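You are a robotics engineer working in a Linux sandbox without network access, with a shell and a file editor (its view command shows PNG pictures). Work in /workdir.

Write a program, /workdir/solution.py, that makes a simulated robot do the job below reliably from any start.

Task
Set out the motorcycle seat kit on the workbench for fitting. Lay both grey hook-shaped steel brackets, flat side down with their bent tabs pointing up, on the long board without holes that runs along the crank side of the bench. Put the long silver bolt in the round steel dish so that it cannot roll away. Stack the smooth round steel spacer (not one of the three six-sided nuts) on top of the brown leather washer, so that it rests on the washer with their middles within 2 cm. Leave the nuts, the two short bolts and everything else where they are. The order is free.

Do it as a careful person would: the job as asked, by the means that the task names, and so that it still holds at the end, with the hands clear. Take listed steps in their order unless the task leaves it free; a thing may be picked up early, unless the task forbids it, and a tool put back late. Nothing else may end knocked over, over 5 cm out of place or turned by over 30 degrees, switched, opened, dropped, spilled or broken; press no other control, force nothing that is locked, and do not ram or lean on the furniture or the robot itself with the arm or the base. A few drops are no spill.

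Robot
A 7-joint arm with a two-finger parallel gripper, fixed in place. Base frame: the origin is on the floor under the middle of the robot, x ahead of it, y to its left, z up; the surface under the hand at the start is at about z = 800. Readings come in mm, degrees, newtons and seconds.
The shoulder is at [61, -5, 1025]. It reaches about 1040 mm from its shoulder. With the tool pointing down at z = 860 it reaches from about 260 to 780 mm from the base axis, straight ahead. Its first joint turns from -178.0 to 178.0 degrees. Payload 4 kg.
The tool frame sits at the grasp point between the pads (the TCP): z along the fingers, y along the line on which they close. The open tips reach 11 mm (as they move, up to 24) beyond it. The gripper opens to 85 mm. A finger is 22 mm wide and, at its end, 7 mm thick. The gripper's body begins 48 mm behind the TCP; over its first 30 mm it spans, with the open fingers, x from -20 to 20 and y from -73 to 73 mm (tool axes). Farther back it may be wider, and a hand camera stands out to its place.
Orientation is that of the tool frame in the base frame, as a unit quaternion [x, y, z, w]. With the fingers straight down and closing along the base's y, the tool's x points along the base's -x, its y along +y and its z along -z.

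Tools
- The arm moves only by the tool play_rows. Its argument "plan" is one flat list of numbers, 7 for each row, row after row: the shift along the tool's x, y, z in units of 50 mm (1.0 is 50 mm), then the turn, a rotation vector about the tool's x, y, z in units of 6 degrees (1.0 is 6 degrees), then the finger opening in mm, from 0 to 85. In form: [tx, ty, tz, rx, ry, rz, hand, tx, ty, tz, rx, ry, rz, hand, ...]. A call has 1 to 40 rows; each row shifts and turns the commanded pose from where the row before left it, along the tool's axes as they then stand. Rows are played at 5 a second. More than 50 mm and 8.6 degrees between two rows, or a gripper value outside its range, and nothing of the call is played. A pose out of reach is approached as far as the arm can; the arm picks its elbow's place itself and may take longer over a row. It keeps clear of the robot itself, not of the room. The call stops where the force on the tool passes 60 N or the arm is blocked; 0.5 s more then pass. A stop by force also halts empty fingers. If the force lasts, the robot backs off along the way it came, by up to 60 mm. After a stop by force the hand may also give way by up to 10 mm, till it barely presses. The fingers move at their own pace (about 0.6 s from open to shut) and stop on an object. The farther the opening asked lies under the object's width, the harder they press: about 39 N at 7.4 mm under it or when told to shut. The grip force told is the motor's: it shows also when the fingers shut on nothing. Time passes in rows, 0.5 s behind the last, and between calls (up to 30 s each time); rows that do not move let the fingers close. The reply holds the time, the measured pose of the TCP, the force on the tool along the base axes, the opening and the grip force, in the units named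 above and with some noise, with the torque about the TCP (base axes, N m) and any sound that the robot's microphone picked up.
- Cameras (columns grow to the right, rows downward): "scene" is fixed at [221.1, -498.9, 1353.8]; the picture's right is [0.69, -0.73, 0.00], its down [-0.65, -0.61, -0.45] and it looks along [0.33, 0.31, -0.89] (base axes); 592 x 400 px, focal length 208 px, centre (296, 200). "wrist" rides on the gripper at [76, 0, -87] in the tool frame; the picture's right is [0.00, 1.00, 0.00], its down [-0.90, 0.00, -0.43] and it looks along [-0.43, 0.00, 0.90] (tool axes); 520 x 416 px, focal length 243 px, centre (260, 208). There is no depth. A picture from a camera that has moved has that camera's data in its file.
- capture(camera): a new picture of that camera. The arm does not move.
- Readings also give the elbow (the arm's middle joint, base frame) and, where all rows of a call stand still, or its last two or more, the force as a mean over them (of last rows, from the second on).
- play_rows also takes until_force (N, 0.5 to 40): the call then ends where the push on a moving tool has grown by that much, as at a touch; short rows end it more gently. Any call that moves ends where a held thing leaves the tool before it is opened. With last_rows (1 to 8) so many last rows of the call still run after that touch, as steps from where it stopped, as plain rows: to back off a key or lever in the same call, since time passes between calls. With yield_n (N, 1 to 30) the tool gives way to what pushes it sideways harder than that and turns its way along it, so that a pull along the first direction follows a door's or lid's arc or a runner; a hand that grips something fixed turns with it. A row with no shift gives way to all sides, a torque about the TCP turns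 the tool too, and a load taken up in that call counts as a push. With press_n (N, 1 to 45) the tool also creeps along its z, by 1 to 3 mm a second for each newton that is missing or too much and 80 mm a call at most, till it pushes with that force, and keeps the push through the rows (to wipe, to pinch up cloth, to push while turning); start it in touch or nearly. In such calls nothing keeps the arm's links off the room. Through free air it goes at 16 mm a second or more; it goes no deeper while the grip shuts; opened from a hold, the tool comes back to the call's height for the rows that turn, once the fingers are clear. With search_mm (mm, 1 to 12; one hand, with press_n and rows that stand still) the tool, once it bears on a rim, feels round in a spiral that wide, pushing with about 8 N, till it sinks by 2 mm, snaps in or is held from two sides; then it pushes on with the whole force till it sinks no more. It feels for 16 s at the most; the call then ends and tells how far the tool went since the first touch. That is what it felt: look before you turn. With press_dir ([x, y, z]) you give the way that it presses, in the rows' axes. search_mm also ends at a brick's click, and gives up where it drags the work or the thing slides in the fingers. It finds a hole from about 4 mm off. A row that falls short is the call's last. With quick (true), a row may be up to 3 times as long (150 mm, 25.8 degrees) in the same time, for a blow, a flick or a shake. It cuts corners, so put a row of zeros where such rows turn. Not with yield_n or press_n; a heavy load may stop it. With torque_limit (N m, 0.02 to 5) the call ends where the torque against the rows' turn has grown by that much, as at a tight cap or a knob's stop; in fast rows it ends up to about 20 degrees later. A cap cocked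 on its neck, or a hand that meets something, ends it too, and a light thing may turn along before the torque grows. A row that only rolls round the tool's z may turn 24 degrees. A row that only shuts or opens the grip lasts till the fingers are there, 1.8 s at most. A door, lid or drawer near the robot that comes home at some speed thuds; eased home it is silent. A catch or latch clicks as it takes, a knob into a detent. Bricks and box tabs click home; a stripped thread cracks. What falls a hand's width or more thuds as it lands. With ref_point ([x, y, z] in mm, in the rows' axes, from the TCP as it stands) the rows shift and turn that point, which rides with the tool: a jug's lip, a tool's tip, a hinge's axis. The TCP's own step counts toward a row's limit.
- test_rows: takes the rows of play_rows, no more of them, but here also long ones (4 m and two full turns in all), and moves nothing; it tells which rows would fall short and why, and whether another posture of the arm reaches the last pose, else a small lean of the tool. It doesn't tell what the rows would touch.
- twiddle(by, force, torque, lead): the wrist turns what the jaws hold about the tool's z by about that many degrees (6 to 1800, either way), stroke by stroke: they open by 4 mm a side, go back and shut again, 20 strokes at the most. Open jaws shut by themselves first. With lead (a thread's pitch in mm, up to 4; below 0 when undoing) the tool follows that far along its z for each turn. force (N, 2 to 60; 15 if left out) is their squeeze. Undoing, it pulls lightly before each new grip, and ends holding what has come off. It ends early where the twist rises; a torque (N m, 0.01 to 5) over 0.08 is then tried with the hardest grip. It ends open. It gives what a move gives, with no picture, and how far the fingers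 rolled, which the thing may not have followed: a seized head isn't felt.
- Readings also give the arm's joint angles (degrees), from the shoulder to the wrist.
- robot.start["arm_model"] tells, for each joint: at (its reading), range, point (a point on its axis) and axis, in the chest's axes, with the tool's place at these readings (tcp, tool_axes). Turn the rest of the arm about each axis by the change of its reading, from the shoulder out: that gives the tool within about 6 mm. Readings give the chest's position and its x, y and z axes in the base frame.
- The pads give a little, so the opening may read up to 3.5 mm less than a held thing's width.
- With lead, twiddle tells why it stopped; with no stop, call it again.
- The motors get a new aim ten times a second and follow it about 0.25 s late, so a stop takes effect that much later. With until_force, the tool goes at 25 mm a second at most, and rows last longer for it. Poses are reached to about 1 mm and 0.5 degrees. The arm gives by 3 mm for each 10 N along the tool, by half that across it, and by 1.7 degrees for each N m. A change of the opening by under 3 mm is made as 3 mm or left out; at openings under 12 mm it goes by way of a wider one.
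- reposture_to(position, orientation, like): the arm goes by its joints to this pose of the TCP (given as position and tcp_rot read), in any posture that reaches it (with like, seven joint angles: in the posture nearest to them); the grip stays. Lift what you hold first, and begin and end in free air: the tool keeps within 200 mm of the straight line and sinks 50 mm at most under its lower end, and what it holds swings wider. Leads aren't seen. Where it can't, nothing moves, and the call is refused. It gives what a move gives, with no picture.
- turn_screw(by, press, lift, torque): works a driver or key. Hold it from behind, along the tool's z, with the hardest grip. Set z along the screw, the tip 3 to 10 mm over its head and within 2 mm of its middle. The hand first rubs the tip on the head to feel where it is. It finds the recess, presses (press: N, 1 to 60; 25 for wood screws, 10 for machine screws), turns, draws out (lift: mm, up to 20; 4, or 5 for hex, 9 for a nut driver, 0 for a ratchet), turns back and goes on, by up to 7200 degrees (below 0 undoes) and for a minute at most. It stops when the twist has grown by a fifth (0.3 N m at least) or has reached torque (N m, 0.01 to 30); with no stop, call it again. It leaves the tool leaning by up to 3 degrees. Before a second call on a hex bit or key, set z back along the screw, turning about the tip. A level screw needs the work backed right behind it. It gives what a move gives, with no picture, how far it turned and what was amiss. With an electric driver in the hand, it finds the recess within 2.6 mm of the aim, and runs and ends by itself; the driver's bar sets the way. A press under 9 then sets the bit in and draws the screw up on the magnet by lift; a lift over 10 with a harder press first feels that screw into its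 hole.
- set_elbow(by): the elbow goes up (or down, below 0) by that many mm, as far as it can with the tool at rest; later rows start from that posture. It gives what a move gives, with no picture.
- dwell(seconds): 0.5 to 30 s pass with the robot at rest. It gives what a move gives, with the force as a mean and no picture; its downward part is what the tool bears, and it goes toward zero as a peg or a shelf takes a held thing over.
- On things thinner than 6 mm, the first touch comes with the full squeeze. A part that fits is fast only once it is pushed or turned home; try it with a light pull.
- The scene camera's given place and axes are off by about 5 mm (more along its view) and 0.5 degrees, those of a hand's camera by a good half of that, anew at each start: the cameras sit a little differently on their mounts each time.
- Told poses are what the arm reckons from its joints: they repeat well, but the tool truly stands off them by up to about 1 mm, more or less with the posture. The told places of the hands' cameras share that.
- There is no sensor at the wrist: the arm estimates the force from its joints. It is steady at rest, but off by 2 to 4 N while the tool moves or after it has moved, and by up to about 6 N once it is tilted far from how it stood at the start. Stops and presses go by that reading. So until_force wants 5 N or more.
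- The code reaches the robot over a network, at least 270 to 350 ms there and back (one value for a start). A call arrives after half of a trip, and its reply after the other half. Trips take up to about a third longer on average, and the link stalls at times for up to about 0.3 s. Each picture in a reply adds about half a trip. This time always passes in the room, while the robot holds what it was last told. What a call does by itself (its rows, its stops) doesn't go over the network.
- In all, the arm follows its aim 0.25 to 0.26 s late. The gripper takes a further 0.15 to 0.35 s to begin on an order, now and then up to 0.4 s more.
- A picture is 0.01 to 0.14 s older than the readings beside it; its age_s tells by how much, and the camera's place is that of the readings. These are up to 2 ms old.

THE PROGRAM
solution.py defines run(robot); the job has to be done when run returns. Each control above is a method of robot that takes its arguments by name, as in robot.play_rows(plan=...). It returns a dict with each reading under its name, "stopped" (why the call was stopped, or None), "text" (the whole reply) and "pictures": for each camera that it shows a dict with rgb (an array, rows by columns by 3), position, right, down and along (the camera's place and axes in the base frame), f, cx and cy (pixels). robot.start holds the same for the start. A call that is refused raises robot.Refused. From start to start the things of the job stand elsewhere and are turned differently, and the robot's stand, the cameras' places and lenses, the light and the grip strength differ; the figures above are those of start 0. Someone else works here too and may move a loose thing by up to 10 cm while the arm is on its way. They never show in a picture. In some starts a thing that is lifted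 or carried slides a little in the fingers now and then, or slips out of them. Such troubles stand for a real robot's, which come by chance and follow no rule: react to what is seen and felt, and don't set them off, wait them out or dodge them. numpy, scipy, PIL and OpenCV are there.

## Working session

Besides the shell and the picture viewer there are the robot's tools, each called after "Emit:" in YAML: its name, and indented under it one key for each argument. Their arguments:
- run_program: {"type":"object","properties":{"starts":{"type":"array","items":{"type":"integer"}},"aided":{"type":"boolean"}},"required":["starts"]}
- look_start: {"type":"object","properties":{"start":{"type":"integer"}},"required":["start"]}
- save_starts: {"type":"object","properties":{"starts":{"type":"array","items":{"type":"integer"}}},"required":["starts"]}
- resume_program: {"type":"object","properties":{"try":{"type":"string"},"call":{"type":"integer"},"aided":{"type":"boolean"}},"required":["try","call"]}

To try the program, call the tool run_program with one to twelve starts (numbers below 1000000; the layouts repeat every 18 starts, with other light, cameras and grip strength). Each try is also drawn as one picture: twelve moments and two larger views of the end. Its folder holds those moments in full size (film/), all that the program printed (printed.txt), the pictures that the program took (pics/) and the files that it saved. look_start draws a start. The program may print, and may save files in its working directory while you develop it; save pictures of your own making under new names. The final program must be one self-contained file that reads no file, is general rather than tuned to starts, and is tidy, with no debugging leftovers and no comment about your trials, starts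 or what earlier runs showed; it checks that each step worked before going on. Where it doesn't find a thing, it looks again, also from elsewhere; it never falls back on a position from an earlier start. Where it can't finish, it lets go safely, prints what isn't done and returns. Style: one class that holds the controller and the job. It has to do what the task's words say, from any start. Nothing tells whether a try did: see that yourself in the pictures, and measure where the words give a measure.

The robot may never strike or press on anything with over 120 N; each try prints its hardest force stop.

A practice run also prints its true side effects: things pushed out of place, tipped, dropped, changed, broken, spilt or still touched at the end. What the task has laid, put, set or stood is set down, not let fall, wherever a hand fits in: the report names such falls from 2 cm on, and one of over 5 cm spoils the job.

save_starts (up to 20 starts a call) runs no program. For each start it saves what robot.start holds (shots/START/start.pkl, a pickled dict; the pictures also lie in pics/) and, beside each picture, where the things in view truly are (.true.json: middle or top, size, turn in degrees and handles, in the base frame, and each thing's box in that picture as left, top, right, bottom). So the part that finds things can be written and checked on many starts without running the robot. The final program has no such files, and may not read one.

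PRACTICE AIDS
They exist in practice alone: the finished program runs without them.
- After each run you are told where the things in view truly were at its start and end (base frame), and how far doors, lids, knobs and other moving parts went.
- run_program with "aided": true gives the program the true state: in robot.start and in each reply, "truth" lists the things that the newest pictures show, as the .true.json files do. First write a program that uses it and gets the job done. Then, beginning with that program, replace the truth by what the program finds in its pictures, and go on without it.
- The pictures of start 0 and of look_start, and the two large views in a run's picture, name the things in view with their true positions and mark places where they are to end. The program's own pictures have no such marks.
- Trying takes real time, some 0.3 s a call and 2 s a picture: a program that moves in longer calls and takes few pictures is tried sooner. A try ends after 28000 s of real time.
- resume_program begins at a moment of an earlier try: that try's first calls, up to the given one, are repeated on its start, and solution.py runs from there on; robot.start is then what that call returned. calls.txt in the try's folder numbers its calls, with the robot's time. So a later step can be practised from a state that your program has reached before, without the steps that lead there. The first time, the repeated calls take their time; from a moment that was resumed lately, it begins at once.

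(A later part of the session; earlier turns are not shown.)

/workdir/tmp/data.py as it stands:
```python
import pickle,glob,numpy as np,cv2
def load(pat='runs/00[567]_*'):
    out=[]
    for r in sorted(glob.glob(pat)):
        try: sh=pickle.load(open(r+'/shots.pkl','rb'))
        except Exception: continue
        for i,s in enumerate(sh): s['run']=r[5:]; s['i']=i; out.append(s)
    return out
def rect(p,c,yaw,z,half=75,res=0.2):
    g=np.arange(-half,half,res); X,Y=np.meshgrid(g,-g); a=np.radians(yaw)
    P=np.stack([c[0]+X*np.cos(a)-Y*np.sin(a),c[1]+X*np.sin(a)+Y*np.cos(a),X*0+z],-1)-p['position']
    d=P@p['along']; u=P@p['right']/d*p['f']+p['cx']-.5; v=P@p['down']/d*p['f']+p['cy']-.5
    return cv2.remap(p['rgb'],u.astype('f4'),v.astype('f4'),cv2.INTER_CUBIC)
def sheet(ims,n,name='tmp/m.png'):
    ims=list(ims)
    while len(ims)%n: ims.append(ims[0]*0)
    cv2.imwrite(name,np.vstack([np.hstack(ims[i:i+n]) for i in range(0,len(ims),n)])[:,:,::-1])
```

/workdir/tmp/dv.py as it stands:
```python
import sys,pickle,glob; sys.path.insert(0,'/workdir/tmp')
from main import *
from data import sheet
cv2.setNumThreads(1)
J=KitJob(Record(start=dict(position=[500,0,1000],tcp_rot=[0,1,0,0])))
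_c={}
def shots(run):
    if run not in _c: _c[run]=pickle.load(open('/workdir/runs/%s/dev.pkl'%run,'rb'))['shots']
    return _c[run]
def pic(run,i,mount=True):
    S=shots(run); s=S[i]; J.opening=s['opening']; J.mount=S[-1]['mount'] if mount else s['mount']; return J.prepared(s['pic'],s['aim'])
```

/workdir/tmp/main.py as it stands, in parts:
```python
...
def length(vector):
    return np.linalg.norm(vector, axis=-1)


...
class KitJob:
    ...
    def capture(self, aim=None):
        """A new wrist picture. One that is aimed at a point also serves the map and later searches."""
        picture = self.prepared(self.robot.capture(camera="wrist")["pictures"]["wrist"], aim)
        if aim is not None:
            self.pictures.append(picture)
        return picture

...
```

Emit:
run_program:
  starts: [48,49,50,51,52,53,54,55,56,57,58,59]
  aided: true

```text
start 48: the program ran to its end; ended at 230 s after 104 calls; force stops 0; side effects: none; picture: runs/017_start48/film.png
truly, at the start (base frame, mm): right seat bracket middle [697.0, -203.0, 816.0], turned -138.0 degrees; bench front strip top [310.0, 346.0, 800.0], turned -90.0 degrees; left seat bracket middle [681.0, 87.0, 816.0], turned -90.0 degrees; long bolt middle [734.0, 87.0, 806.0], turned 12.0 degrees; steel parts dish middle [896.0, -122.0, 821.0], turned 97.0 degrees; leather washer middle [774.0, 9.0, 803.0], turned 107.0 degrees; vice jaw middle [576.0, 83.0, 789.0], slid to 0.0 (shut -2.0, open 65.0); left vice crank middle [253.0, 399.0, 739.0], turned to 0.0 degrees (shut -144.0, open 4680.0)
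truly, at the end (base frame, mm): right seat bracket middle [321.0, -179.0, 816.0], turned 176.0 degrees; bench front strip top [310.0, 346.0, 800.0], turned -90.0 degrees; left seat bracket middle [333.0, 89.0, 816.0], turned -47.0 degrees; long bolt middle [897.0, -120.0, 819.0], turned 82.0 degrees; steel parts dish middle [896.0, -122.0, 821.0], turned 97.0 degrees; steel spacer middle [774.0, 10.0, 810.0], turned 139.0 degrees; leather washer middle [774.0, 9.0, 802.0], turned 107.0 degrees; lock nut middle [789.0, 88.0, 805.0], turned -70.0 degrees; zip bag middle [786.0, 88.0, 800.0], its own corners [[650.0, 144.0, 801.0], [674.0, -7.0, 801.0], [918.0, 31.0, 801.0], [895.0, 182.0, 801.0]], 100% lying open; lock nut middle [788.0, 108.0, 805.0], turned -52.0 degrees; lock nut middle [785.0, 132.0, 805.0], turned -82.0 degrees; short bolt middle [822.0, 121.0, 806.0], turned -59.0 degrees; short bolt middle [819.0, 141.0, 806.0], turned -60.0 degrees; vice jaw middle [576.0, 83.0, 789.0], slid to 0.0 (shut -2.0, open 65.0); bench dog middle [1011.0, -1.0, 796.0], turned -89.0 degrees; bench dog middle [1009.0, 177.0, 796.0], turned -92.0 degrees
truly, parts that move: vice jaw slides from -2 (shut) to 65 (open) mm: 0 at the start, 0 to 0 on the way, 0 at the end; left vice crank turns from -144 (shut) to 4680 (open) degrees: 0 at the start, 0 to 0 on the way, 0 at the end; right vice crank turns from -144 (shut) to 4680 (open) degrees: 0 at the start, 0 to 0 on the way, 0 at the end
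The kit is set out.
pics 27 cpu 35

start 49: the program ran to its end; ended at 240 s after 108 calls; force stops 0; side effects: none; picture: runs/017_start49/film.png
truly, at the start (base frame, mm): right seat bracket middle [733.0, -131.0, 816.0], turned -74.0 degrees; bench front strip top [310.0, 346.0, 800.0], turned -90.0 degrees; left seat bracket middle [681.0, 87.0, 816.0], turned -90.0 degrees; long bolt middle [734.0, 86.0, 806.0], turned 12.0 degrees; steel parts dish middle [890.0, -150.0, 821.0], turned -90.0 degrees; steel spacer middle [832.0, -44.0, 805.0], turned 112.0 degrees; leather washer middle [844.0, 46.0, 803.0], turned -66.0 degrees; right vice crank middle [253.0, -232.0, 739.0], turned to 0.0 degrees (shut -144.0, open 4680.0); vice jaw middle [576.0, 83.0, 789.0], slid to 0.0 (shut -2.0, open 65.0)
truly, at the end (base frame, mm): right seat bracket middle [328.0, -128.0, 816.0], turned -175.0 degrees; bench front strip top [310.0, 346.0, 800.0], turned -90.0 degrees; left seat bracket middle [344.0, 83.0, 816.0], turned -51.0 degrees; long bolt middle [887.0, -149.0, 819.0], turned -100.0 degrees; steel parts dish middle [890.0, -150.0, 821.0], turned -90.0 degrees; steel spacer middle [845.0, 47.0, 810.0], turned 126.0 degrees; leather washer middle [844.0, 46.0, 803.0], turned -66.0 degrees; lock nut middle [789.0, 88.0, 805.0], turned -70.0 degrees; zip bag middle [786.0, 88.0, 800.0], its own corners [[650.0, 144.0, 801.0], [674.0, -7.0, 801.0], [918.0, 31.0, 801.0], [895.0, 182.0, 801.0]], 100% lying open; lock nut middle [788.0, 108.0, 805.0], turned -52.0 degrees; short bolt middle [822.0, 121.0, 806.0], turned -59.0 degrees; lock nut middle [784.0, 132.0, 805.0], turned -82.0 degrees; short bolt middle [819.0, 141.0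, 806.0], turned -60.0 degrees; vice jaw middle [576.0, 83.0, 789.0], slid to 0.0 (shut -2.0, open 65.0); bench dog middle [1011.0, -1.0, 796.0], turned -89.0 degrees; bench dog middle [1009.0, 177.0, 796.0], turned -92.0 degrees
truly, parts that move: right vice crank turns from -144 (shut) to 4680 (open) degrees: 0 at the start, 0 to 0 on the way, 0 at the end; vice jaw slides from -2 (shut) to 65 (open) mm: 0 at the start, 0 to 0 on the way, 0 at the end; left vice crank turns from -144 (shut) to 4680 (open) degrees: 0 at the start, 0 to 0 on the way, 0 at the end
The kit is set out.
pics 29 cpu 36

start 50: the program ran to its end; ended at 226 s after 102 calls; force stops 0; side effects: none; picture: runs/017_start50/film.png
truly, at the start (base frame, mm): right seat bracket middle [385.0, -297.0, 816.0], turned 110.0 degrees; bench front strip top [847.0, 90.0, 800.0], turned 180.0 degrees; left seat bracket middle [587.0, -282.0, 816.0], turned 180.0 degrees; long bolt middle [587.0, -334.0, 806.0], turned -78.0 degrees; steel parts dish middle [333.0, -495.0, 821.0], turned -12.0 degrees; steel spacer middle [459.0, -391.0, 805.0], turned -8.0 degrees; leather washer middle [676.0, -469.0, 803.0], turned -115.0 degrees; vice jaw middle [583.0, -176.0, 789.0], slid to 0.0 (shut -2.0, open 65.0); lock nut middle [588.0, -389.0, 805.0], turned -160.0 degrees; zip bag middle [588.0, -387.0, 800.0], its own corners [[644.0, -250.0, 800.0], [493.0, -274.0, 801.0], [531.0, -519.0, 801.0], [682.0, -495.0, 800.0]], 100% lying open; lock nut middle [608.0, -388.0, 805.0], turned -142.0 degrees; lock nut middle [632.0, -385.0, 805.0], turned -172.0 degrees; short bolt middle [621.0, -423.0, 806.0], turned -149.0 degrees; short bolt middle [641.0, -419.0, 806.0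], turned -150.0 degrees
truly, at the end (base frame, mm): right seat bracket middle [377.0, 61.0, 816.0], turned -139.0 degrees; left seat bracket middle [590.0, 60.0, 816.0], turned -61.0 degrees; long bolt middle [331.0, -496.0, 819.0], turned -151.0 degrees; steel parts dish middle [333.0, -495.0, 821.0], turned -12.0 degrees; steel spacer middle [673.0, -470.0, 810.0], turned 44.0 degrees; leather washer middle [676.0, -469.0, 802.0], turned -115.0 degrees; short bolt middle [621.0, -423.0, 806.0], turned -149.0 degrees; short bolt middle [641.0, -419.0, 806.0], turned -150.0 degrees; lock nut middle [608.0, -388.0, 805.0], turned -142.0 degrees; lock nut middle [632.0, -385.0, 805.0], turned -172.0 degrees; lock nut middle [588.0, -389.0, 805.0], turned -160.0 degrees; zip bag middle [588.0, -387.0, 800.0], its own corners [[644.0, -250.0, 801.0], [493.0, -274.0, 801.0], [531.0, -519.0, 801.0], [682.0, -495.0, 800.0]], 100% lying open; bench dog middle [677.0, -609.0, 796.0], turned 178.0 degrees; bench dog middle [499.0, -612.0, 796.0], turned -179.0 degrees; vice jaw middle [583.0, -176.0, 789.0], slid to 0.0 (shut -2.0, open 65.0); bench dog middle [879.0, -609.0, 796.0], turned 180.0 degrees
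truly, parts that move: vice jaw slides from -2 (shut) to 65 (open) mm: 0 at the start, 0 to 0 on the way, 0 at the end; right vice crank turns from -144 (shut) to 4680 (open) degrees: 0 at the start, 0 to 0 on the way, 0 at the end
The kit is set out.
pics 26 cpu 29

start 51: the program ran to its end; ended at 248 s after 110 calls; force stops 0; side effects: none; picture: runs/017_start51/film.png
truly, at the start (base frame, mm): right seat bracket middle [440.0, -319.0, 816.0], turned -180.0 degrees; bench front strip top [846.0, 90.0, 800.0], turned -180.0 degrees; left seat bracket middle [587.0, -281.0, 816.0], turned 180.0 degrees; long bolt middle [587.0, -334.0, 806.0], turned -78.0 degrees; steel parts dish middle [369.0, -484.0, 821.0], turned 13.0 degrees; steel spacer middle [327.0, -355.0, 805.0], turned -54.0 degrees; leather washer middle [617.0, -468.0, 803.0], turned 178.0 degrees; bench dog middle [288.0, -609.0, 796.0], turned -177.0 degrees
truly, at the end (base frame, mm): right seat bracket middle [427.0, 60.0, 816.0], turned -141.0 degrees; bench front strip top [846.0, 90.0, 800.0], turned -180.0 degrees; left seat bracket middle [593.0, 60.0, 816.0], turned -61.0 degrees; long bolt middle [372.0, -484.0, 819.0], turned -147.0 degrees; steel parts dish middle [369.0, -484.0, 821.0], turned 13.0 degrees; steel spacer middle [619.0, -467.0, 810.0], turned -20.0 degrees; leather washer middle [617.0, -468.0, 803.0], turned 179.0 degrees; lock nut middle [588.0, -389.0, 805.0], turned -160.0 degrees; short bolt middle [621.0, -422.0, 806.0], turned -149.0 degrees; lock nut middle [608.0, -388.0, 805.0], turned -142.0 degrees; zip bag middle [588.0, -386.0, 800.0], its own corners [[644.0, -250.0, 801.0], [493.0, -274.0, 801.0], [531.0, -518.0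, 801.0], [682.0, -495.0, 801.0]], 100% lying open; short bolt middle [641.0, -419.0, 806.0], turned -150.0 degrees; lock nut middle [632.0, -385.0, 805.0], turned -172.0 degrees; bench dog middle [499.0, -611.0, 796.0], turned -179.0 degrees; bench dog middle [677.0, -609.0, 796.0], turned 178.0 degrees; vice jaw middle [583.0, -176.0, 789.0], slid to 0.0 (shut -2.0, open 65.0)
truly, parts that move: right vice crank turns from -144 (shut) to 4680 (open) degrees: 0 at the start, 0 to 0 on the way, 0 at the end; vice jaw slides from -2 (shut) to 65 (open) mm: 0 at the start, 0 to 0 on the way, 0 at the end; left vice crank turns from -144 (shut) to 4680 (open) degrees: 0 at the start, 0 to 0 on the way, 0 at the end
The kit is set out.
pics 30 cpu 34

start 52: the program ran to its end; ended at 257 s after 117 calls; force stops 0; side effects: none; picture: runs/017_start52/film.png
truly, at the start (base frame, mm): right seat bracket middle [494.0, -466.0, 816.0], turned -84.0 degrees; bench front strip top [847.0, 90.0, 800.0], turned 180.0 degrees; left seat bracket middle [587.0, -282.0, 816.0], turned 180.0 degrees; long bolt middle [587.0, -334.0, 806.0], turned -78.0 degrees; steel parts dish middle [272.0, -416.0, 821.0], turned 95.0 degrees; steel spacer middle [352.0, -306.0, 805.0], turned -47.0 degrees; leather washer middle [622.0, -497.0, 803.0], turned 49.0 degrees; lock nut middle [588.0, -389.0, 805.0], turned -160.0 degrees; zip bag middle [588.0, -387.0, 800.0], its own corners [[644.0, -250.0, 800.0], [493.0, -274.0, 801.0], [531.0, -519.0, 800.0], [682.0, -495.0, 801.0]], 100% lying open; lock nut middle [608.0, -388.0, 805.0], turned -142.0 degrees; lock nut middle [632.0, -385.0, 805.0], turned -172.0 degrees; vice jaw middle [583.0, -176.0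, 789.0], slid to 0.0 (shut -2.0, open 65.0); short bolt middle [621.0, -423.0, 806.0], turned -149.0 degrees; short bolt middle [641.0, -419.0, 806.0], turned -150.0 degrees; bench dog middle [499.0, -612.0, 796.0], turned -179.0 degrees; bench dog middle [288.0, -609.0, 796.0], turned -177.0 degrees
truly, at the end (base frame, mm): right seat bracket middle [430.0, 59.0, 816.0], turned 39.0 degrees; bench front strip top [847.0, 90.0, 800.0], turned 180.0 degrees; left seat bracket middle [590.0, 60.0, 816.0], turned -60.0 degrees; long bolt middle [271.0, -416.0, 819.0], turned -153.0 degrees; steel parts dish middle [272.0, -416.0, 821.0], turned 95.0 degrees; steel spacer middle [620.0, -498.0, 810.0], turned -49.0 degrees; leather washer middle [621.0, -498.0, 803.0], turned 49.0 degrees; short bolt middle [621.0, -423.0, 806.0], turned -149.0 degrees; lock nut middle [588.0, -389.0, 805.0], turned -160.0 degrees; short bolt middle [641.0, -419.0, 806.0], turned -150.0 degrees; lock nut middle [608.0, -388.0, 805.0], turned -142.0 degrees; zip bag middle [588.0, -387.0, 800.0], its own corners [[644.0, -250.0, 801.0], [493.0, -274.0, 801.0], [531.0, -519.0, 801.0], [682.0, -495.0, 801.0]], 100% lying open; lock nut middle [632.0, -385.0, 805.0], turned -172.0 degrees; bench dog middle [499.0, -612.0, 796.0], turned -179.0 degrees; bench dog middle [677.0, -609.0, 796.0], turned 178.0 degrees; vice jaw middle [583.0, -176.0, 789.0], slid to 0.0 (shut -2.0, open 65.0)
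truly, parts that move: vice jaw slides from -2 (shut) to 65 (open) mm: 0 at the start, 0 to 0 on the way, 0 at the end; right vice crank turns from -144 (shut) to 4680 (open) degrees: 0 at the start, 0 to 0 on the way, 0 at the end
The kit is set out.
pics 29 cpu 35

start 53: the program ran to its end; ended at 232 s after 102 calls; force stops 0; side effects: none; picture: runs/017_start53/film.png
truly, at the start (base frame, mm): right seat bracket middle [489.0, -402.0, 816.0], turned -5.0 degrees; bench front strip top [897.0, 40.0, 800.0], turned 180.0 degrees; left seat bracket middle [637.0, -332.0, 816.0], turned 180.0 degrees; long bolt middle [636.0, -384.0, 806.0], turned -78.0 degrees; steel parts dish middle [400.0, -540.0, 821.0], turned 180.0 degrees; vice jaw middle [633.0, -226.0, 789.0], slid to 0.0 (shut -2.0, open 65.0); right vice crank middle [318.0, 97.0, 739.0], turned to 0.0 degrees (shut -144.0, open 4680.0); zip bag middle [638.0, -437.0, 800.0], its own corners [[694.0, -300.0, 801.0], [543.0, -324.0, 801.0], [581.0, -569.0, 801.0], [732.0, -545.0, 801.0]], 100% lying open; lock nut middle [638.0, -439.0, 805.0], turned -160.0 degrees; lock nut middle [658.0, -438.0, 805.0], turned -142.0 degrees; lock nut middle [682.0, -435.0, 805.0], turned -172.0 degrees
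truly, at the end (base frame, mm): right seat bracket middle [469.0, 8.0, 816.0], turned 30.0 degrees; bench front strip top [897.0, 40.0, 800.0], turned 180.0 degrees; left seat bracket middle [637.0, 10.0, 816.0], turned -67.0 degrees; long bolt middle [399.0, -541.0, 819.0], turned -148.0 degrees; steel parts dish middle [400.0, -540.0, 821.0], turned 180.0 degrees; steel spacer middle [612.0, -558.0, 810.0], turned -98.0 degrees; leather washer middle [613.0, -557.0, 803.0], turned 12.0 degrees; lock nut middle [638.0, -439.0, 805.0], turned -160.0 degrees; short bolt middle [671.0, -473.0, 806.0], turned -149.0 degrees; zip bag middle [638.0, -437.0, 800.0], its own corners [[694.0, -301.0, 801.0], [543.0, -324.0, 801.0], [581.0, -569.0, 801.0], [732.0, -545.0, 801.0]], 100% lying open; lock nut middle [657.0, -438.0, 805.0], turned -142.0 degrees; short bolt middle [691.0, -470.0, 806.0], turned -149.0 degrees; lock nut middle [682.0, -435.0, 805.0], turned -172.0 degrees; bench dog middle [549.0, -662.0, 796.0], turned -179.0 degrees; bench dog middle [727.0, -659.0, 796.0], turned 178.0 degrees; bench dog middle [338.0, -659.0, 796.0], turned -177.0 degrees
truly, parts that move: vice jaw slides from -2 (shut) to 65 (open) mm: 0 at the start, 0 to 0 on the way, 0 at the end; right vice crank turns from -144 (shut) to 4680 (open) degrees: 0 at the start, 0 to 0 on the way, 0 at the end; left vice crank turns from -144 (shut) to 4680 (open) degrees: 0 at the start, 0 to 0 on the way, 0 at the end
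The kit is set out.
pics 26 cpu 32

start 54: the program ran to its end; ended at 255 s after 106 calls; force stops 0; side effects: none; picture: runs/017_start54/film.png
truly, at the start (base frame, mm): right seat bracket middle [343.0, -309.0, 816.0], turned 92.0 degrees; bench front strip top [847.0, 90.0, 800.0], turned 180.0 degrees; left seat bracket middle [587.0, -281.0, 816.0], turned 180.0 degrees; long bolt middle [587.0, -334.0, 806.0], turned -78.0 degrees; steel parts dish middle [282.0, -487.0, 821.0], turned 4.0 degrees; steel spacer middle [445.0, -475.0, 805.0], turned 23.0 degrees; leather washer middle [668.0, -458.0, 803.0], turned -15.0 degrees; bench dog middle [288.0, -609.0, 796.0], turned -177.0 degrees
truly, at the end (base frame, mm): right seat bracket middle [340.0, 51.0, 816.0], turned -141.0 degrees; bench front strip top [847.0, 90.0, 800.0], turned 180.0 degrees; left seat bracket middle [593.0, 60.0, 816.0], turned -61.0 degrees; steel parts dish middle [282.0, -487.0, 821.0], turned 3.0 degrees; steel spacer middle [667.0, -457.0, 810.0], turned 38.0 degrees; leather washer middle [668.0, -457.0, 803.0], turned -16.0 degrees; short bolt middle [621.0, -423.0, 806.0], turned -149.0 degrees; short bolt middle [641.0, -419.0, 806.0], turned -150.0 degrees; lock nut middle [608.0, -388.0, 805.0], turned -142.0 degrees; lock nut middle [632.0, -385.0, 805.0], turned -172.0 degrees; lock nut middle [588.0, -389.0, 805.0], turned -160.0 degrees; zip bag middle [588.0, -386.0, 801.0], its own corners [[644.0, -250.0, 801.0], [493.0, -274.0, 801.0], [531.0, -518.0, 801.0], [682.0, -495.0, 803.0]], 100% lying open; bench dog middle [677.0, -609.0, 796.0], turned 178.0 degrees; bench dog middle [499.0, -611.0, 796.0], turned -179.0 degrees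; vice jaw middle [583.0, -176.0, 789.0], slid to 0.0 (shut -2.0, open 65.0); bench dog middle [879.0, -609.0, 796.0], turned 180.0 degrees
truly, parts that move: vice jaw slides from -2 (shut) to 65 (open) mm: 0 at the start, 0 to 0 on the way, 0 at the end; right vice crank turns from -144 (shut) to 4680 (open) degrees: 0 at the start, 0 to 0 on the way, 0 at the end; left vice crank turns from -144 (shut) to 4680 (open) degrees: 0 at the start, 0 to 0 on the way, 0 at the end
The kit is set out.
pics 28 cpu 39

start 55: the program ran to its end; ended at 246 s after 113 calls; force stops 0; side effects: none; picture: runs/017_start55/film.png
truly, at the start (base frame, mm): right seat bracket middle [421.0, -497.0, 816.0], turned 3.0 degrees; bench front strip top [896.0, -60.0, 800.0], turned 180.0 degrees; left seat bracket middle [637.0, -432.0, 816.0], turned 180.0 degrees; long bolt middle [636.0, -484.0, 806.0], turned -78.0 degrees; steel parts dish middle [400.0, -640.0, 821.0], turned 180.0 degrees; steel spacer middle [509.0, -539.0, 805.0], turned 75.0 degrees; leather washer middle [588.0, -541.0, 803.0], turned 143.0 degrees
truly, at the end (base frame, mm): right seat bracket middle [422.0, -91.0, 816.0], turned 15.0 degrees; bench front strip top [896.0, -60.0, 800.0], turned 180.0 degrees; left seat bracket middle [598.0, -90.0, 816.0], turned -74.0 degrees; long bolt middle [399.0, -640.0, 819.0], turned -152.0 degrees; steel parts dish middle [400.0, -640.0, 821.0], turned 180.0 degrees; steel spacer middle [587.0, -541.0, 810.0], turned 60.0 degrees; leather washer middle [588.0, -542.0, 803.0], turned 143.0 degrees; lock nut middle [638.0, -539.0, 805.0], turned -160.0 degrees; zip bag middle [638.0, -536.0, 800.0], its own corners [[694.0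, -400.0, 801.0], [543.0, -423.0, 801.0], [581.0, -668.0, 801.0], [732.0, -644.0, 801.0]], 100% lying open; lock nut middle [658.0, -538.0, 805.0], turned -142.0 degrees; lock nut middle [682.0, -535.0, 805.0], turned -172.0 degrees; short bolt middle [671.0, -573.0, 806.0], turned -149.0 degrees; short bolt middle [691.0, -570.0, 806.0], turned -150.0 degrees; vice jaw middle [633.0, -326.0, 789.0], slid to 0.0 (shut -2.0, open 65.0); bench dog middle [549.0, -762.0, 796.0], turned -179.0 degrees
truly, parts that move: vice jaw slides from -2 (shut) to 65 (open) mm: 0 at the start, 0 to 0 on the way, 0 at the end; right vice crank turns from -144 (shut) to 4680 (open) degrees: 0 at the start, 0 to 0 on the way, -0 at the end; left vice crank turns from -144 (shut) to 4680 (open) degrees: -0 at the start, -0 to -0 on the way, -0 at the end
The kit is set out.
pics 28 cpu 33

start 56: the program ran to its end; ended at 222 s after 102 calls; force stops 0; side effects: none; picture: runs/017_start56/film.png
truly, at the start (base frame, mm): right seat bracket middle [490.0, -469.0, 816.0], turned -180.0 degrees; bench front strip top [897.0, -60.0, 800.0], turned 180.0 degrees; left seat bracket middle [637.0, -431.0, 816.0], turned 180.0 degrees; long bolt middle [637.0, -484.0, 806.0], turned -78.0 degrees; steel parts dish middle [354.0, -630.0, 821.0], turned 95.0 degrees; right vice crank middle [318.0, -3.0, 739.0], turned to 0.0 degrees (shut -144.0, open 4680.0)
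truly, at the end (base frame, mm): right seat bracket middle [480.0, -88.0, 816.0], turned -161.0 degrees; bench front strip top [897.0, -60.0, 800.0], turned 180.0 degrees; left seat bracket middle [644.0, -90.0, 816.0], turned -77.0 degrees; long bolt middle [355.0, -630.0, 819.0], turned -155.0 degrees; steel parts dish middle [354.0, -630.0, 821.0], turned 95.0 degrees; steel spacer middle [605.0, -600.0, 811.0], turned 94.0 degrees; leather washer middle [606.0, -597.0, 803.0], turned -119.0 degrees; lock nut middle [638.0, -538.0, 805.0], turned -159.0 degrees; zip bag middle [638.0, -536.0, 802.0], its own corners [[695.0, -401.0, 800.0], [544.0, -423.0, 806.0], [585.0, -667.0, 809.0], [730.0, -646.0, 804.0]], 100% lying open; lock nut middle [658.0, -538.0, 805.0], turned -142.0 degrees; short bolt middle [671.0, -573.0, 806.0], turned -149.0 degrees; lock nut middle [682.0, -535.0, 805.0], turned -172.0 degrees; short bolt middle [691.0, -570.0, 806.0], turned -148.0 degrees; bench dog middle [549.0, -761.0, 796.0], turned -179.0 degrees; bench dog middle [727.0, -759.0, 796.0], turned 178.0 degrees; vice jaw middle [633.0, -326.0, 789.0], slid to 0.0 (shut -2.0, open 65.0)
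truly, parts that move: right vice crank turns from -144 (shut) to 4680 (open) degrees: 0 at the start, 0 to 0 on the way, 0 at the end; vice jaw slides from -2 (shut) to 65 (open) mm: 0 at the start, 0 to 0 on the way, 0 at the end; left vice crank turns from -144 (shut) to 4680 (open) degrees: 0 at the start, 0 to 0 on the way, 0 at the end
The kit is set out.
pics 26 cpu 32

start 57: the program ran to its end; ended at 249 s after 106 calls; force stops 0; side effects: none; picture: runs/017_start57/film.png
truly, at the start (base frame, mm): right seat bracket middle [694.0, -163.0, 816.0], turned -137.0 degrees; bench front strip top [310.0, 346.0, 800.0], turned -90.0 degrees; left seat bracket middle [681.0, 87.0, 816.0], turned -90.0 degrees; long bolt middle [734.0, 86.0, 806.0], turned 12.0 degrees; steel parts dish middle [862.0, -114.0, 821.0], turned 4.0 degrees; steel spacer middle [774.0, -259.0, 805.0], turned 99.0 degrees; leather washer middle [860.0, 80.0, 803.0], turned 116.0 degrees; right vice crank middle [253.0, -232.0, 739.0], turned to 0.0 degrees (shut -144.0, open 4680.0); vice jaw middle [576.0, 83.0, 789.0], slid to 0.0 (shut -2.0, open 65.0)
truly, at the end (base frame, mm): right seat bracket middle [339.0, -167.0, 816.0], turned 179.0 degrees; bench front strip top [310.0, 346.0, 800.0], turned -90.0 degrees; left seat bracket middle [332.0, 91.0, 816.0], turned -49.0 degrees; long bolt middle [863.0, -114.0, 819.0], turned 82.0 degrees; steel parts dish middle [862.0, -114.0, 821.0], turned 4.0 degrees; steel spacer middle [862.0, 80.0, 810.0], turned 166.0 degrees; leather washer middle [860.0, 80.0, 803.0], turned 117.0 degrees; lock nut middle [789.0, 88.0, 805.0], turned -70.0 degrees; short bolt middle [822.0, 121.0, 806.0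], turned -59.0 degrees; lock nut middle [788.0, 108.0, 805.0], turned -52.0 degrees; zip bag middle [786.0, 88.0, 800.0], its own corners [[650.0, 144.0, 801.0], [674.0, -7.0, 801.0], [918.0, 31.0, 801.0], [895.0, 182.0, 801.0]], 100% lying open; short bolt middle [819.0, 141.0, 806.0], turned -60.0 degrees; lock nut middle [785.0, 132.0, 805.0], turned -82.0 degrees; bench dog middle [1011.0, -1.0, 796.0], turned -89.0 degrees; bench dog middle [1009.0, 177.0, 796.0], turned -92.0 degrees; vice jaw middle [576.0, 83.0, 789.0], slid to 0.0 (shut -2.0, open 65.0)
truly, parts that move: right vice crank turns from -144 (shut) to 4680 (open) degrees: 0 at the start, 0 to 0 on the way, 0 at the end; vice jaw slides from -2 (shut) to 65 (open) mm: 0 at the start, 0 to 0 on the way, 0 at the end; left vice crank turns from -144 (shut) to 4680 (open) degrees: 0 at the start, 0 to 0 on the way, 0 at the end
The kit is set out.
pics 28 cpu 39

start 58: the program ran to its end; ended at 280 s after 121 calls; force stops 0; side effects: none; picture: runs/017_start58/film.png
truly, at the start (base frame, mm): right seat bracket middle [705.0, -48.0, 816.0], turned -9.0 degrees; bench front strip top [310.0, 346.0, 800.0], turned -90.0 degrees; left seat bracket middle [681.0, 87.0, 816.0], turned -90.0 degrees; long bolt middle [734.0, 86.0, 806.0], turned 12.0 degrees; steel parts dish middle [877.0, -157.0, 821.0], turned 105.0 degrees; steel spacer middle [711.0, -214.0, 805.0], turned 124.0 degrees; right vice crank middle [253.0, -232.0, 739.0], turned to 0.0 degrees (shut -144.0, open 4680.0)
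truly, at the end (base frame, mm): right seat bracket middle [319.0, -90.0, 816.0], turned 12.0 degrees; bench front strip top [310.0, 346.0, 800.0], turned -90.0 degrees; left seat bracket middle [333.0, 80.0, 816.0], turned -51.0 degrees; long bolt middle [879.0, -156.0, 819.0], turned -101.0 degrees; steel parts dish middle [877.0, -157.0, 821.0], turned 105.0 degrees; steel spacer middle [894.0, 72.0, 810.0], turned 111.0 degrees; leather washer middle [898.0, 71.0, 803.0], turned 179.0 degrees; short bolt middle [822.0, 121.0, 806.0], turned -59.0 degrees; lock nut middle [789.0, 88.0, 805.0], turned -70.0 degrees; lock nut middle [788.0, 108.0, 805.0], turned -52.0 degrees; short bolt middle [819.0, 141.0, 806.0], turned -60.0 degrees; zip bag middle [786.0, 88.0, 800.0], its own corners [[650.0, 144.0, 801.0], [674.0, -7.0, 801.0], [918.0, 31.0, 801.0], [895.0, 182.0, 801.0]], 100% lying open; lock nut middle [785.0, 132.0, 805.0], turned -82.0 degrees; bench dog middle [1011.0, -1.0, 796.0], turned -89.0 degrees; bench dog middle [1009.0, 177.0, 796.0], turned -92.0 degrees; vice jaw middle [576.0, 83.0, 789.0], slid to 0.0 (shut -2.0, open 65.0)
truly, parts that move: right vice crank turns from -144 (shut) to 4680 (open) degrees: 0 at the start, 0 to 0 on the way, 0 at the end; vice jaw slides from -2 (shut) to 65 (open) mm: 0 at the start, 0 to 0 on the way, 0 at the end; left vice crank turns from -144 (shut) to 4680 (open) degrees: 0 at the start, 0 to 0 on the way, 0 at the end
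The kit is set out.
pics 35 cpu 49

start 59: the program ran to its end; ended at 255 s after 116 calls; force stops 0; side effects: none; picture: runs/017_start59/film.png
truly, at the start (base frame, mm): right seat bracket middle [400.0, -483.0, 816.0], turned -88.0 degrees; bench front strip top [896.0, -60.0, 800.0], turned 180.0 degrees; left seat bracket middle [637.0, -432.0, 816.0], turned 180.0 degrees; long bolt middle [636.0, -484.0, 806.0], turned -78.0 degrees; steel parts dish middle [400.0, -640.0, 821.0], turned 180.0 degrees
truly, at the end (base frame, mm): right seat bracket middle [401.0, -93.0, 816.0], turned 14.0 degrees; bench front strip top [896.0, -60.0, 800.0], turned 180.0 degrees; left seat bracket middle [651.0, -91.0, 816.0], turned -75.0 degrees; long bolt middle [400.0, -642.0, 819.0], turned -152.0 degrees; steel parts dish middle [400.0, -640.0, 821.0], turned 180.0 degrees; steel spacer middle [582.0, -577.0, 810.0], turned -129.0 degrees; leather washer middle [582.0, -575.0, 803.0], turned -59.0 degrees; lock nut middle [638.0, -539.0, 805.0], turned -160.0 degrees; zip bag middle [638.0, -537.0, 800.0], its own corners [[694.0, -400.0, 801.0], [543.0, -424.0, 801.0], [581.0, -669.0, 801.0], [732.0, -645.0, 801.0]], 100% lying open; lock nut middle [657.0, -538.0, 805.0], turned -142.0 degrees; short bolt middle [671.0, -573.0, 806.0], turned -149.0 degrees; lock nut middle [682.0, -535.0, 805.0], turned -172.0 degrees; short bolt middle [691.0, -569.0, 806.0], turned -150.0 degrees; bench dog middle [549.0, -762.0, 796.0], turned -179.0 degrees; vice jaw middle [633.0, -326.0, 789.0], slid to -0.0 (shut -2.0, open 65.0); bench dog middle [727.0, -759.0, 796.0], turned 178.0 degrees
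truly, parts that move: right vice crank turns from -144 (shut) to 4680 (open) degrees: 0 at the start, 0 to 0 on the way, 0 at the end; vice jaw slides from -2 (shut) to 65 (open) mm: 0 at the start, 0 to 0 on the way, -0 at the end; left vice crank turns from -144 (shut) to 4680 (open) degrees: 0 at the start, 0 to 0 on the way, 0 at the end
The kit is set out.
pics 28 cpu 32
```

```bash
cd /workdir; python3 tmp/sum.py 017; grep -n "set_out long bolt t" -A24 runs/017_start54/log.txt | cut -c1-160; python3 - <<'E'
import sys; sys.path.insert(0,'tmp')
from dv import *
S=shots('017_start54'); print([ (i,s['truth']['long bolt']['centre'],s['truth']['long bolt']['foot_top_z']) for i,s in enumerate(S) if 'long bolt' in [t['name'] for t in s['seen']]][-3:])
i=[i for i,s in enumerate(S) if s['aim'] is not None and length(s['aim']-[282,-487])<20][-1]
S2=shots('016_start41')
cv2.imwrite('tmp/m.png',np.hstack([S[i]['pic']['rgb'],S2[32]['pic']['rgb'],S2[33]['pic']['rgb']])[...,::-1])
E
grep -n "" runs/016_start41/calls.txt | sed -n 66,80p | cut -c1-260
```

```text
017_start48 pics 27 cpu 35 ming 1.47 spot 1.36 td 0.0,1.6,0.0,1.4,0.0,1.8,0.0,0.0 straighten 1 
017_start49 pics 29 cpu 36 ming 1.56 spot 1.40 td 0.0,-1.1,0.0,-0.5,0.0,0.3,0.0,0.0 straighten 1 pickfail:long
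017_start50 pics 26 cpu 29 ming 1.37 spot 1.20 td 0.0,-0.5,0.0,1.5,0.0,0.1,0.0,0.0 straighten 1 
017_start51 pics 30 cpu 34 ming 1.40 spot 0.94 td 0.0,-0.1,0.0,0.4,0.0,0.5,0.0,0.0 straighten 1 nospot:long pickfail:long
017_start52 pics 29 cpu 35 ming 1.33 spot 1.16 td 0.0,0.0,1.3,0.0,-0.2,0.0,0.0,0.0,0.0 straighten 1 SLIP deliverfail
017_start53 pics 26 cpu 32 ming 1.56 spot 1.41 td 0.0,0.2,0.0,0.7,0.0,0.4,0.0,0.0 straighten 1 
017_start54 pics 28 cpu 39 ming 1.27 spot 1.26 td 0.0,-0.7,0.0,-0.3,0.0,0.9,0.0,0.0 straighten 1 
017_start55 pics 28 cpu 33 ming 1.51 spot 1.39 td 0.0,0.0,1.2,0.0,0.5,0.0,-0.4,0.0,0.0 straighten 1 SLIP pickfail:narrow
017_start56 pics 26 cpu 32 ming 1.32 spot 1.39 td 0.0,0.6,0.0,0.8,0.0,1.4,0.0,0.0 straighten 1 
017_start57 pics 28 cpu 39 ming 1.24 spot 1.35 td 0.0,-0.2,0.0,0.6,0.0,0.6,0.0,0.0 straighten 1 
017_start58 pics 35 cpu 49 ming 1.16 spot 1.14 td 0.0,-0.7,0.0,1.1,0.0,2.3,0.0,0.0 straighten 1 nospot:long pickfail:long
017_start59 pics 28 cpu 32 ming 1.27 spot 1.44 td 0.0,0.0,0.5,0.0,-0.0,0.0,2.2,0.0,0.0 straighten 1 SLIP deliverfail
67:> set_out long bolt t=168
68- . goal_for long bolt = [285.4, -486.8] 
69- > pick long bolt [285.4, -486.8] t=168
70-  . plan_grip long bolt [285.4, -486.8] = ([588.4, -332.2, 826.9, 9.6, 0.0, 0.0],23.0) 
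71-  . spot pic18 long bolt [588.4, -332.2] 12 0.7 = <[586.6, -335.7] y9 g1.42 s1.00> 
72-  . feel_down [586.6, -335.7, 826.9, 9.2, 0.0, 0.0] 50 = 0.0 
73- < pick long bolt [285.4, -486.8] = True 
74- > deliver [285.4, -486.8] t=184
75-  . spot pic19 dish [285.4, -486.8] 12 0.7 = <[282.9, -486.7] y2 g1.26 s0.56> 
76-  . follow [282.9, -486.7, 829.9, -65.2, 0.0, 0.0] = False stopped in row 14: the force on the tool changed b w7.6 f23 
77-  . feel_down [282.9, -486.7, 839.9, -65.2, 0.0, 0.0] 20 = 0.9 
78- < deliver [285.4, -486.8] = True 
79- > is_in_place long bolt t=202
80-  > locate dish t=202
81-   . look [282.9, -486.7] 232.0 0 = pic20 
82-  < locate dish = True <[282.4, -486.5] y3 g1.55 s1.00>
83-  . shows_bolt_in_dish pic20 [282.4, -486.5] = True 
84- < is_in_place long bolt = True 
85-< set_out long bolt = True 
86-> set_out spacer t=204
87- . goal_for spacer = [666.9, -456.7] 
88- > pick spacer [666.9, -456.7] t=204
89-  . plan_grip spacer [666.9, -456.7] = ([443.6, -471.0, 829.6, 308.4, 15.0, 0.0],33) 
90-  . spot pic21 spacer [445.0, -472.8] 12 0.7 = <[445.3, -475.3] y-2 g1.70 s1.00> 
91-  . feel_down [443.9, -473.5, 829.6, 308.4, 15.0, 0.0] 50 = 0.0 
[(25, [282.0, -486.0, 819.0], [811.0, 827.0]), (26, [282.0, -486.0, 819.0], [811.0, 827.0]), (27, [282.0, -486.0, 819.0], [811.0, 827.0])]
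66:66 173.8 s capture
67:67 182.3 s play_rows
68:68 182.6 s capture
69:69 184.5 s play_rows
70:70 185.7 s play_rows
71:71 190.1 s play_rows
72:72 191.8 s play_rows
73:73 193.3 s play_rows
74:74 194.9 s play_rows
75:75 196.9 s play_rows
76:76 200.0 s play_rows
77:77 200.4 s capture
78:78 204.3 s play_rows
79:79 204.7 s capture
80:80 206.6 s play_rows
```

View /workdir/tmp/m.png

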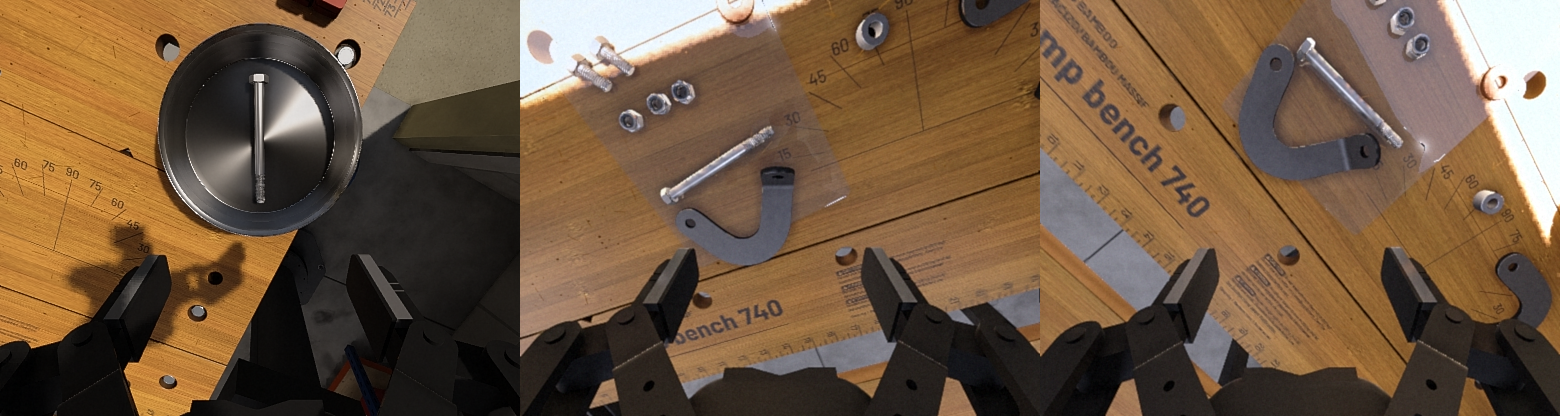

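```bash
cd /workdir; for r in 017_start55 017_start49 017_start51 017_start58 017_start52 017_start59 016_start41; do echo == $r; grep -E -B5 -A3 "< (pick|deliver).*= False" runs/$r/log.txt | cut -c1-175; done
```

```text
== 017_start55
 > pick narrow bracket [630.0, -90.0] t=78
  . plan_grip narrow bracket [630.0, -90.0] = ([602.4, -436.2, 826.0, 249.1, 5.0, 0.0],41.0) 
  . spot pic12 narrow bracket [634.3, -435.0] 12 0.7 = <[637.0, -434.7] y182 g1.67 s0.88> 
  . feel_down [605.1, -436.1, 826.0, 249.5, 5.0, 0.0] 50 = 0.0 
  . follow [605.1, -436.1, 826.0, -110.5, 5.0, 0.0] = False stopped in row 1: the held thing left the tool; th w0.0 f29 
 < pick narrow bracket [630.0, -90.0] = False 
 > locate narrow bracket t=99
  . look [634.3, -435.0] 194.0 0 = pic13 
 < locate narrow bracket = True <[595.2, -410.0] y193 g1.61 s1.00>
== 017_start49
> set_out long bolt t=151
 . goal_for long bolt = [886.5, -148.9] 
 > pick long bolt [886.5, -148.9] t=151
  . plan_grip long bolt [886.5, -148.9] = ([726.6, 94.3, 829.1, 281.3, 30.0, 0.0],23.0) 
  . spot pic17 long bolt [728.0, 87.1] 12 0.7 = <[739.6, 84.7] y91 g1.70 s1.00> 
 < pick long bolt [886.5, -148.9] = False 
 > locate long bolt t=156
  . look [728.0, 87.1] 195.5 0 = pic18 
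 < locate long bolt = True <[739.0, 86.9] y90 g1.69 s1.00>
== 017_start51
> set_out long bolt t=153
 . goal_for long bolt = [369.6, -483.2] 
 > pick long bolt [369.6, -483.2] t=153
  . plan_grip long bolt [369.6, -483.2] = ([587.9, -332.9, 826.9, 11.8, 0.0, 0.0],23.0) 
  . spot pic17 long bolt [587.9, -332.9] 12 0.7 = None 
 < pick long bolt [369.6, -483.2] = False 
 > locate long bolt t=159
  . look [587.9, -332.9] 195.5 0 = pic18 
  . look [592.1, -363.9] 195.5 0 = pic19 
== 017_start58
> set_out long bolt t=186
 . goal_for long bolt = [871.8, -159.1] 
 > pick long bolt [871.8, -159.1] t=186
  . plan_grip long bolt [871.8, -159.1] = ([730.6, 78.7, 829.2, 100.1, 25.0, 0.0],23.0) 
  . spot pic23 long bolt [729.7, 83.8] 12 0.7 = None 
 < pick long bolt [871.8, -159.1] = False 
 > locate long bolt t=191
  . look [729.7, 83.8] 195.5 0 = pic24 
 < locate long bolt = True <[757.8, 77.6] y69 g1.35 s1.00>
== 017_start52
  . spot pic13 narrow bracket [591.3, -283.0] 12 0.7 = <[588.9, -282.3] y178 g1.42 s0.88> 
  . feel_down [547.9, -300.0, 826.0, 240.2, 0.0, 0.0] 50 = 0.0 
 < pick narrow bracket [590.0, 60.0] = True 
 > deliver [590.0, 60.0] t=103
  . follow [628.5, 37.4, 852.0, 6.5, 0.0, 0.0] = False stopped in row 17: the held thing left the tool; t w0.0 f13 
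 < deliver [590.0, 60.0] = False 
 > locate narrow bracket t=114
  . look [627.9, 37.3] 194.0 0 = pic14 
 < locate narrow bracket = True <[593.1, 58.8] y303 g1.67 s1.00>
== 017_start59
  . spot pic12 narrow bracket [634.0, -433.9] 12 0.7 = <[638.7, -432.5] y181 g1.47 s0.79> 
  . feel_down [599.5, -451.4, 827.6, 243.8, 10.0, 0.0] 50 = 0.0 
 < pick narrow bracket [630.0, -90.0] = True 
 > deliver [630.0, -90.0] t=94
  . follow [659.7, -121.8, 853.6, -9.0, 10.0, 0.0] = False stopped in row 5: the held thing left the tool; th w0.0 f19 
 < deliver [630.0, -90.0] = False 
 > locate narrow bracket t=102
  . look [636.2, -357.4] 194.0 0 = pic13 
 < locate narrow bracket = True <[652.1, -393.7] y186 g1.68 s0.97>
== 016_start41
 . goal_for narrow bracket = [640.0, -90.0] 
 > pick narrow bracket [640.0, -90.0] t=173
  . plan_grip narrow bracket [640.0, -90.0] = ([603.3, -434.0, 826.0, 250.1, 5.0, 0.0],41.0) 
  . spot pic32 narrow bracket [635.2, -432.3] 12 0.7 = <[637.8, -432.9] y181 g1.49 s0.89> 
  . feel_down [605.9, -434.0, 826.0, 248.9, 5.0, 0.0] 50 = 0.0 
 < pick narrow bracket [640.0, -90.0] = False 
 > locate narrow bracket t=197
  . look [635.2, -432.3] 194.0 0 = pic33 
 < locate narrow bracket = True <[647.0, -438.6] y180 g1.38 s1.00>
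--
  . spot pic38 long bolt [634.8, -481.5] 12 0.7 = <[636.2, -484.2] y13 g1.65 s1.00> 
  . feel_down [633.2, -484.9, 829.2, 12.5, 20.0, 0.0] 50 = 0.0 
 < pick long bolt [399.4, -636.4] = True 
 > deliver [399.4, -636.4] t=277
  . follow [376.8, -594.0, 881.2, -61.9, 20.0, 0.0] = False stopped in row 4: the held thing left the tool; th w0.0 f31 
 < deliver [399.4, -636.4] = False 
 > is_in_place long bolt t=286
  > locate dish t=286
   . look [399.4, -636.4] 232.0 0 = pic39 
```

```bash
cd /workdir; awk '$2>84 && $2<101' runs/017_start55/calls.txt; cp solution.py tmp/solution_dev.py; cat > solution.py <<'E'
import numpy as np, pickle
def run(robot):
    def tr(o):
        return [(t['centre'],t['yaw'],t['foot_top_z']) for t in o.get('truth') or [] if t['name']=='left seat bracket']
    print(robot.start['text'][:300]); P=[]
    for w in (41,32,28,24,18,0):
        o=robot.play_rows(plan=[0,0,0,0,0,0,w]); c=robot.capture(camera='wrist'); P.append(c['pictures']['wrist']['rgb'])
        print(w,o['stopped'],o['width'],o['grip_force'],o['position'],o['force'],tr(c))
    pickle.dump(P,open('p.pkl','wb'))
E
```

```text
27 84.3 s play_rows
28 84.7 s capture
29 86.8 s play_rows
30 87.8 s play_rows
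31 92.3 s play_rows
32 94.0 s play_rows
33 95.5 s play_rows
34 97.2 s play_rows
35 99.0 s play_rows
```

Emit:
resume_program:
  try: "017_start55"
  call: 31
  aided: true

```text
start 55: the program ran to its end; ended at 105 s after 12 calls; force stops 0; side effects: none; picture: runs/018_start55/film.png
truly, at the start (base frame, mm): right seat bracket middle [421.0, -497.0, 816.0], turned 3.0 degrees; bench front strip top [896.0, -60.0, 800.0], turned 180.0 degrees; left seat bracket middle [637.0, -432.0, 816.0], turned 180.0 degrees; long bolt middle [636.0, -484.0, 806.0], turned -78.0 degrees; steel parts dish middle [400.0, -640.0, 821.0], turned 180.0 degrees; steel spacer middle [509.0, -539.0, 805.0], turned 75.0 degrees; leather washer middle [588.0, -541.0, 803.0], turned 143.0 degrees
truly, at the end (base frame, mm): right seat bracket middle [421.0, -497.0, 816.0], turned 3.0 degrees; bench front strip top [896.0, -60.0, 800.0], turned 180.0 degrees; left seat bracket middle [636.0, -430.0, 816.0], turned -178.0 degrees; long bolt middle [636.0, -484.0, 806.0], turned -78.0 degrees; steel parts dish middle [400.0, -640.0, 821.0], turned 180.0 degrees; leather washer middle [588.0, -541.0, 803.0], turned 143.0 degrees; zip bag middle [638.0, -537.0, 800.0], its own corners [[694.0, -400.0, 801.0], [543.0, -424.0, 801.0], [581.0, -669.0, 801.0], [732.0, -645.0, 801.0]], 100% lying open; lock nut middle [638.0, -539.0, 805.0], turned -160.0 degrees; lock nut middle [658.0, -538.0, 805.0], turned -142.0 degrees; vice jaw middle [633.0, -326.0, 789.0], slid to 0.0 (shut -2.0, open 65.0); lock nut middle [682.0, -535.0, 805.0], turned -172.0 degrees; short bolt middle [671.0, -573.0, 806.0], turned -149.0 degrees; bench dog middle [549.0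, -762.0, 796.0], turned -179.0 degrees
truly, parts that move: vice jaw slides from -2 (shut) to 65 (open) mm: 0 at the start, 0 to 0 on the way, 0 at the end; right vice crank turns from -144 (shut) to 4680 (open) degrees: 0 at the start, 0 to 0 on the way, 0 at the end
time: 92.3
position: [604.1, -437.1, 826.1]
tcp_rot: [-0.568, 0.822, -0.026, -0.036]
force: [-0.5, 0.0, 0.2]
torque: [0.03, -0.06, 0.25]
width: 40.3
grip_force: 0.0
joint angles: [-35.1, 65.2, 5.8, 37.1, -0.4, 76.3, -73.1]
elbow: [369.0, -223.9, 1200.9]
joints allow a turn about the tool's z of: [11
41 None 40.3 0.2 [604.2, -437.2, 826.3] [-0.5, 0.0, 0.1] [([637.0, -432.0, 816.0], 180.0, [800.0, 832.0])]
32 None 31.7 0.0 [604.2, -437.2, 826.2] [-0.5, 0.0, 0.2] [([637.0, -432.0, 816.0], 180.0, [800.0, 832.0])]
28 None 27.6 0.1 [604.2, -437.2, 826.2] [-0.5, -0.5, 0.3] [([636.0, -432.0, 816.0], 180.0, [800.0, 832.0])]
24 stopped in row 1: the held thing left the tool; the commanded pose is now the measured one 24.7 0.0 [605.2, -437.5, 829.2] [-0.7, -0.7, 0.6] [([634.0, -430.0, 816.0], -179.0, [800.0, 832.0])]
18 None 17.5 0.0 [605.1, -437.5, 829.6] [-1.0, -0.8, -0.1] [([635.0, -430.0, 816.0], -179.0, [800.0, 832.0])]
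0 None 0.0 36.0 [605.1, -437.5, 829.4] [-1.0, -0.6, -0.4] [([636.0, -430.0, 816.0], -178.0, [800.0, 832.0])]
```

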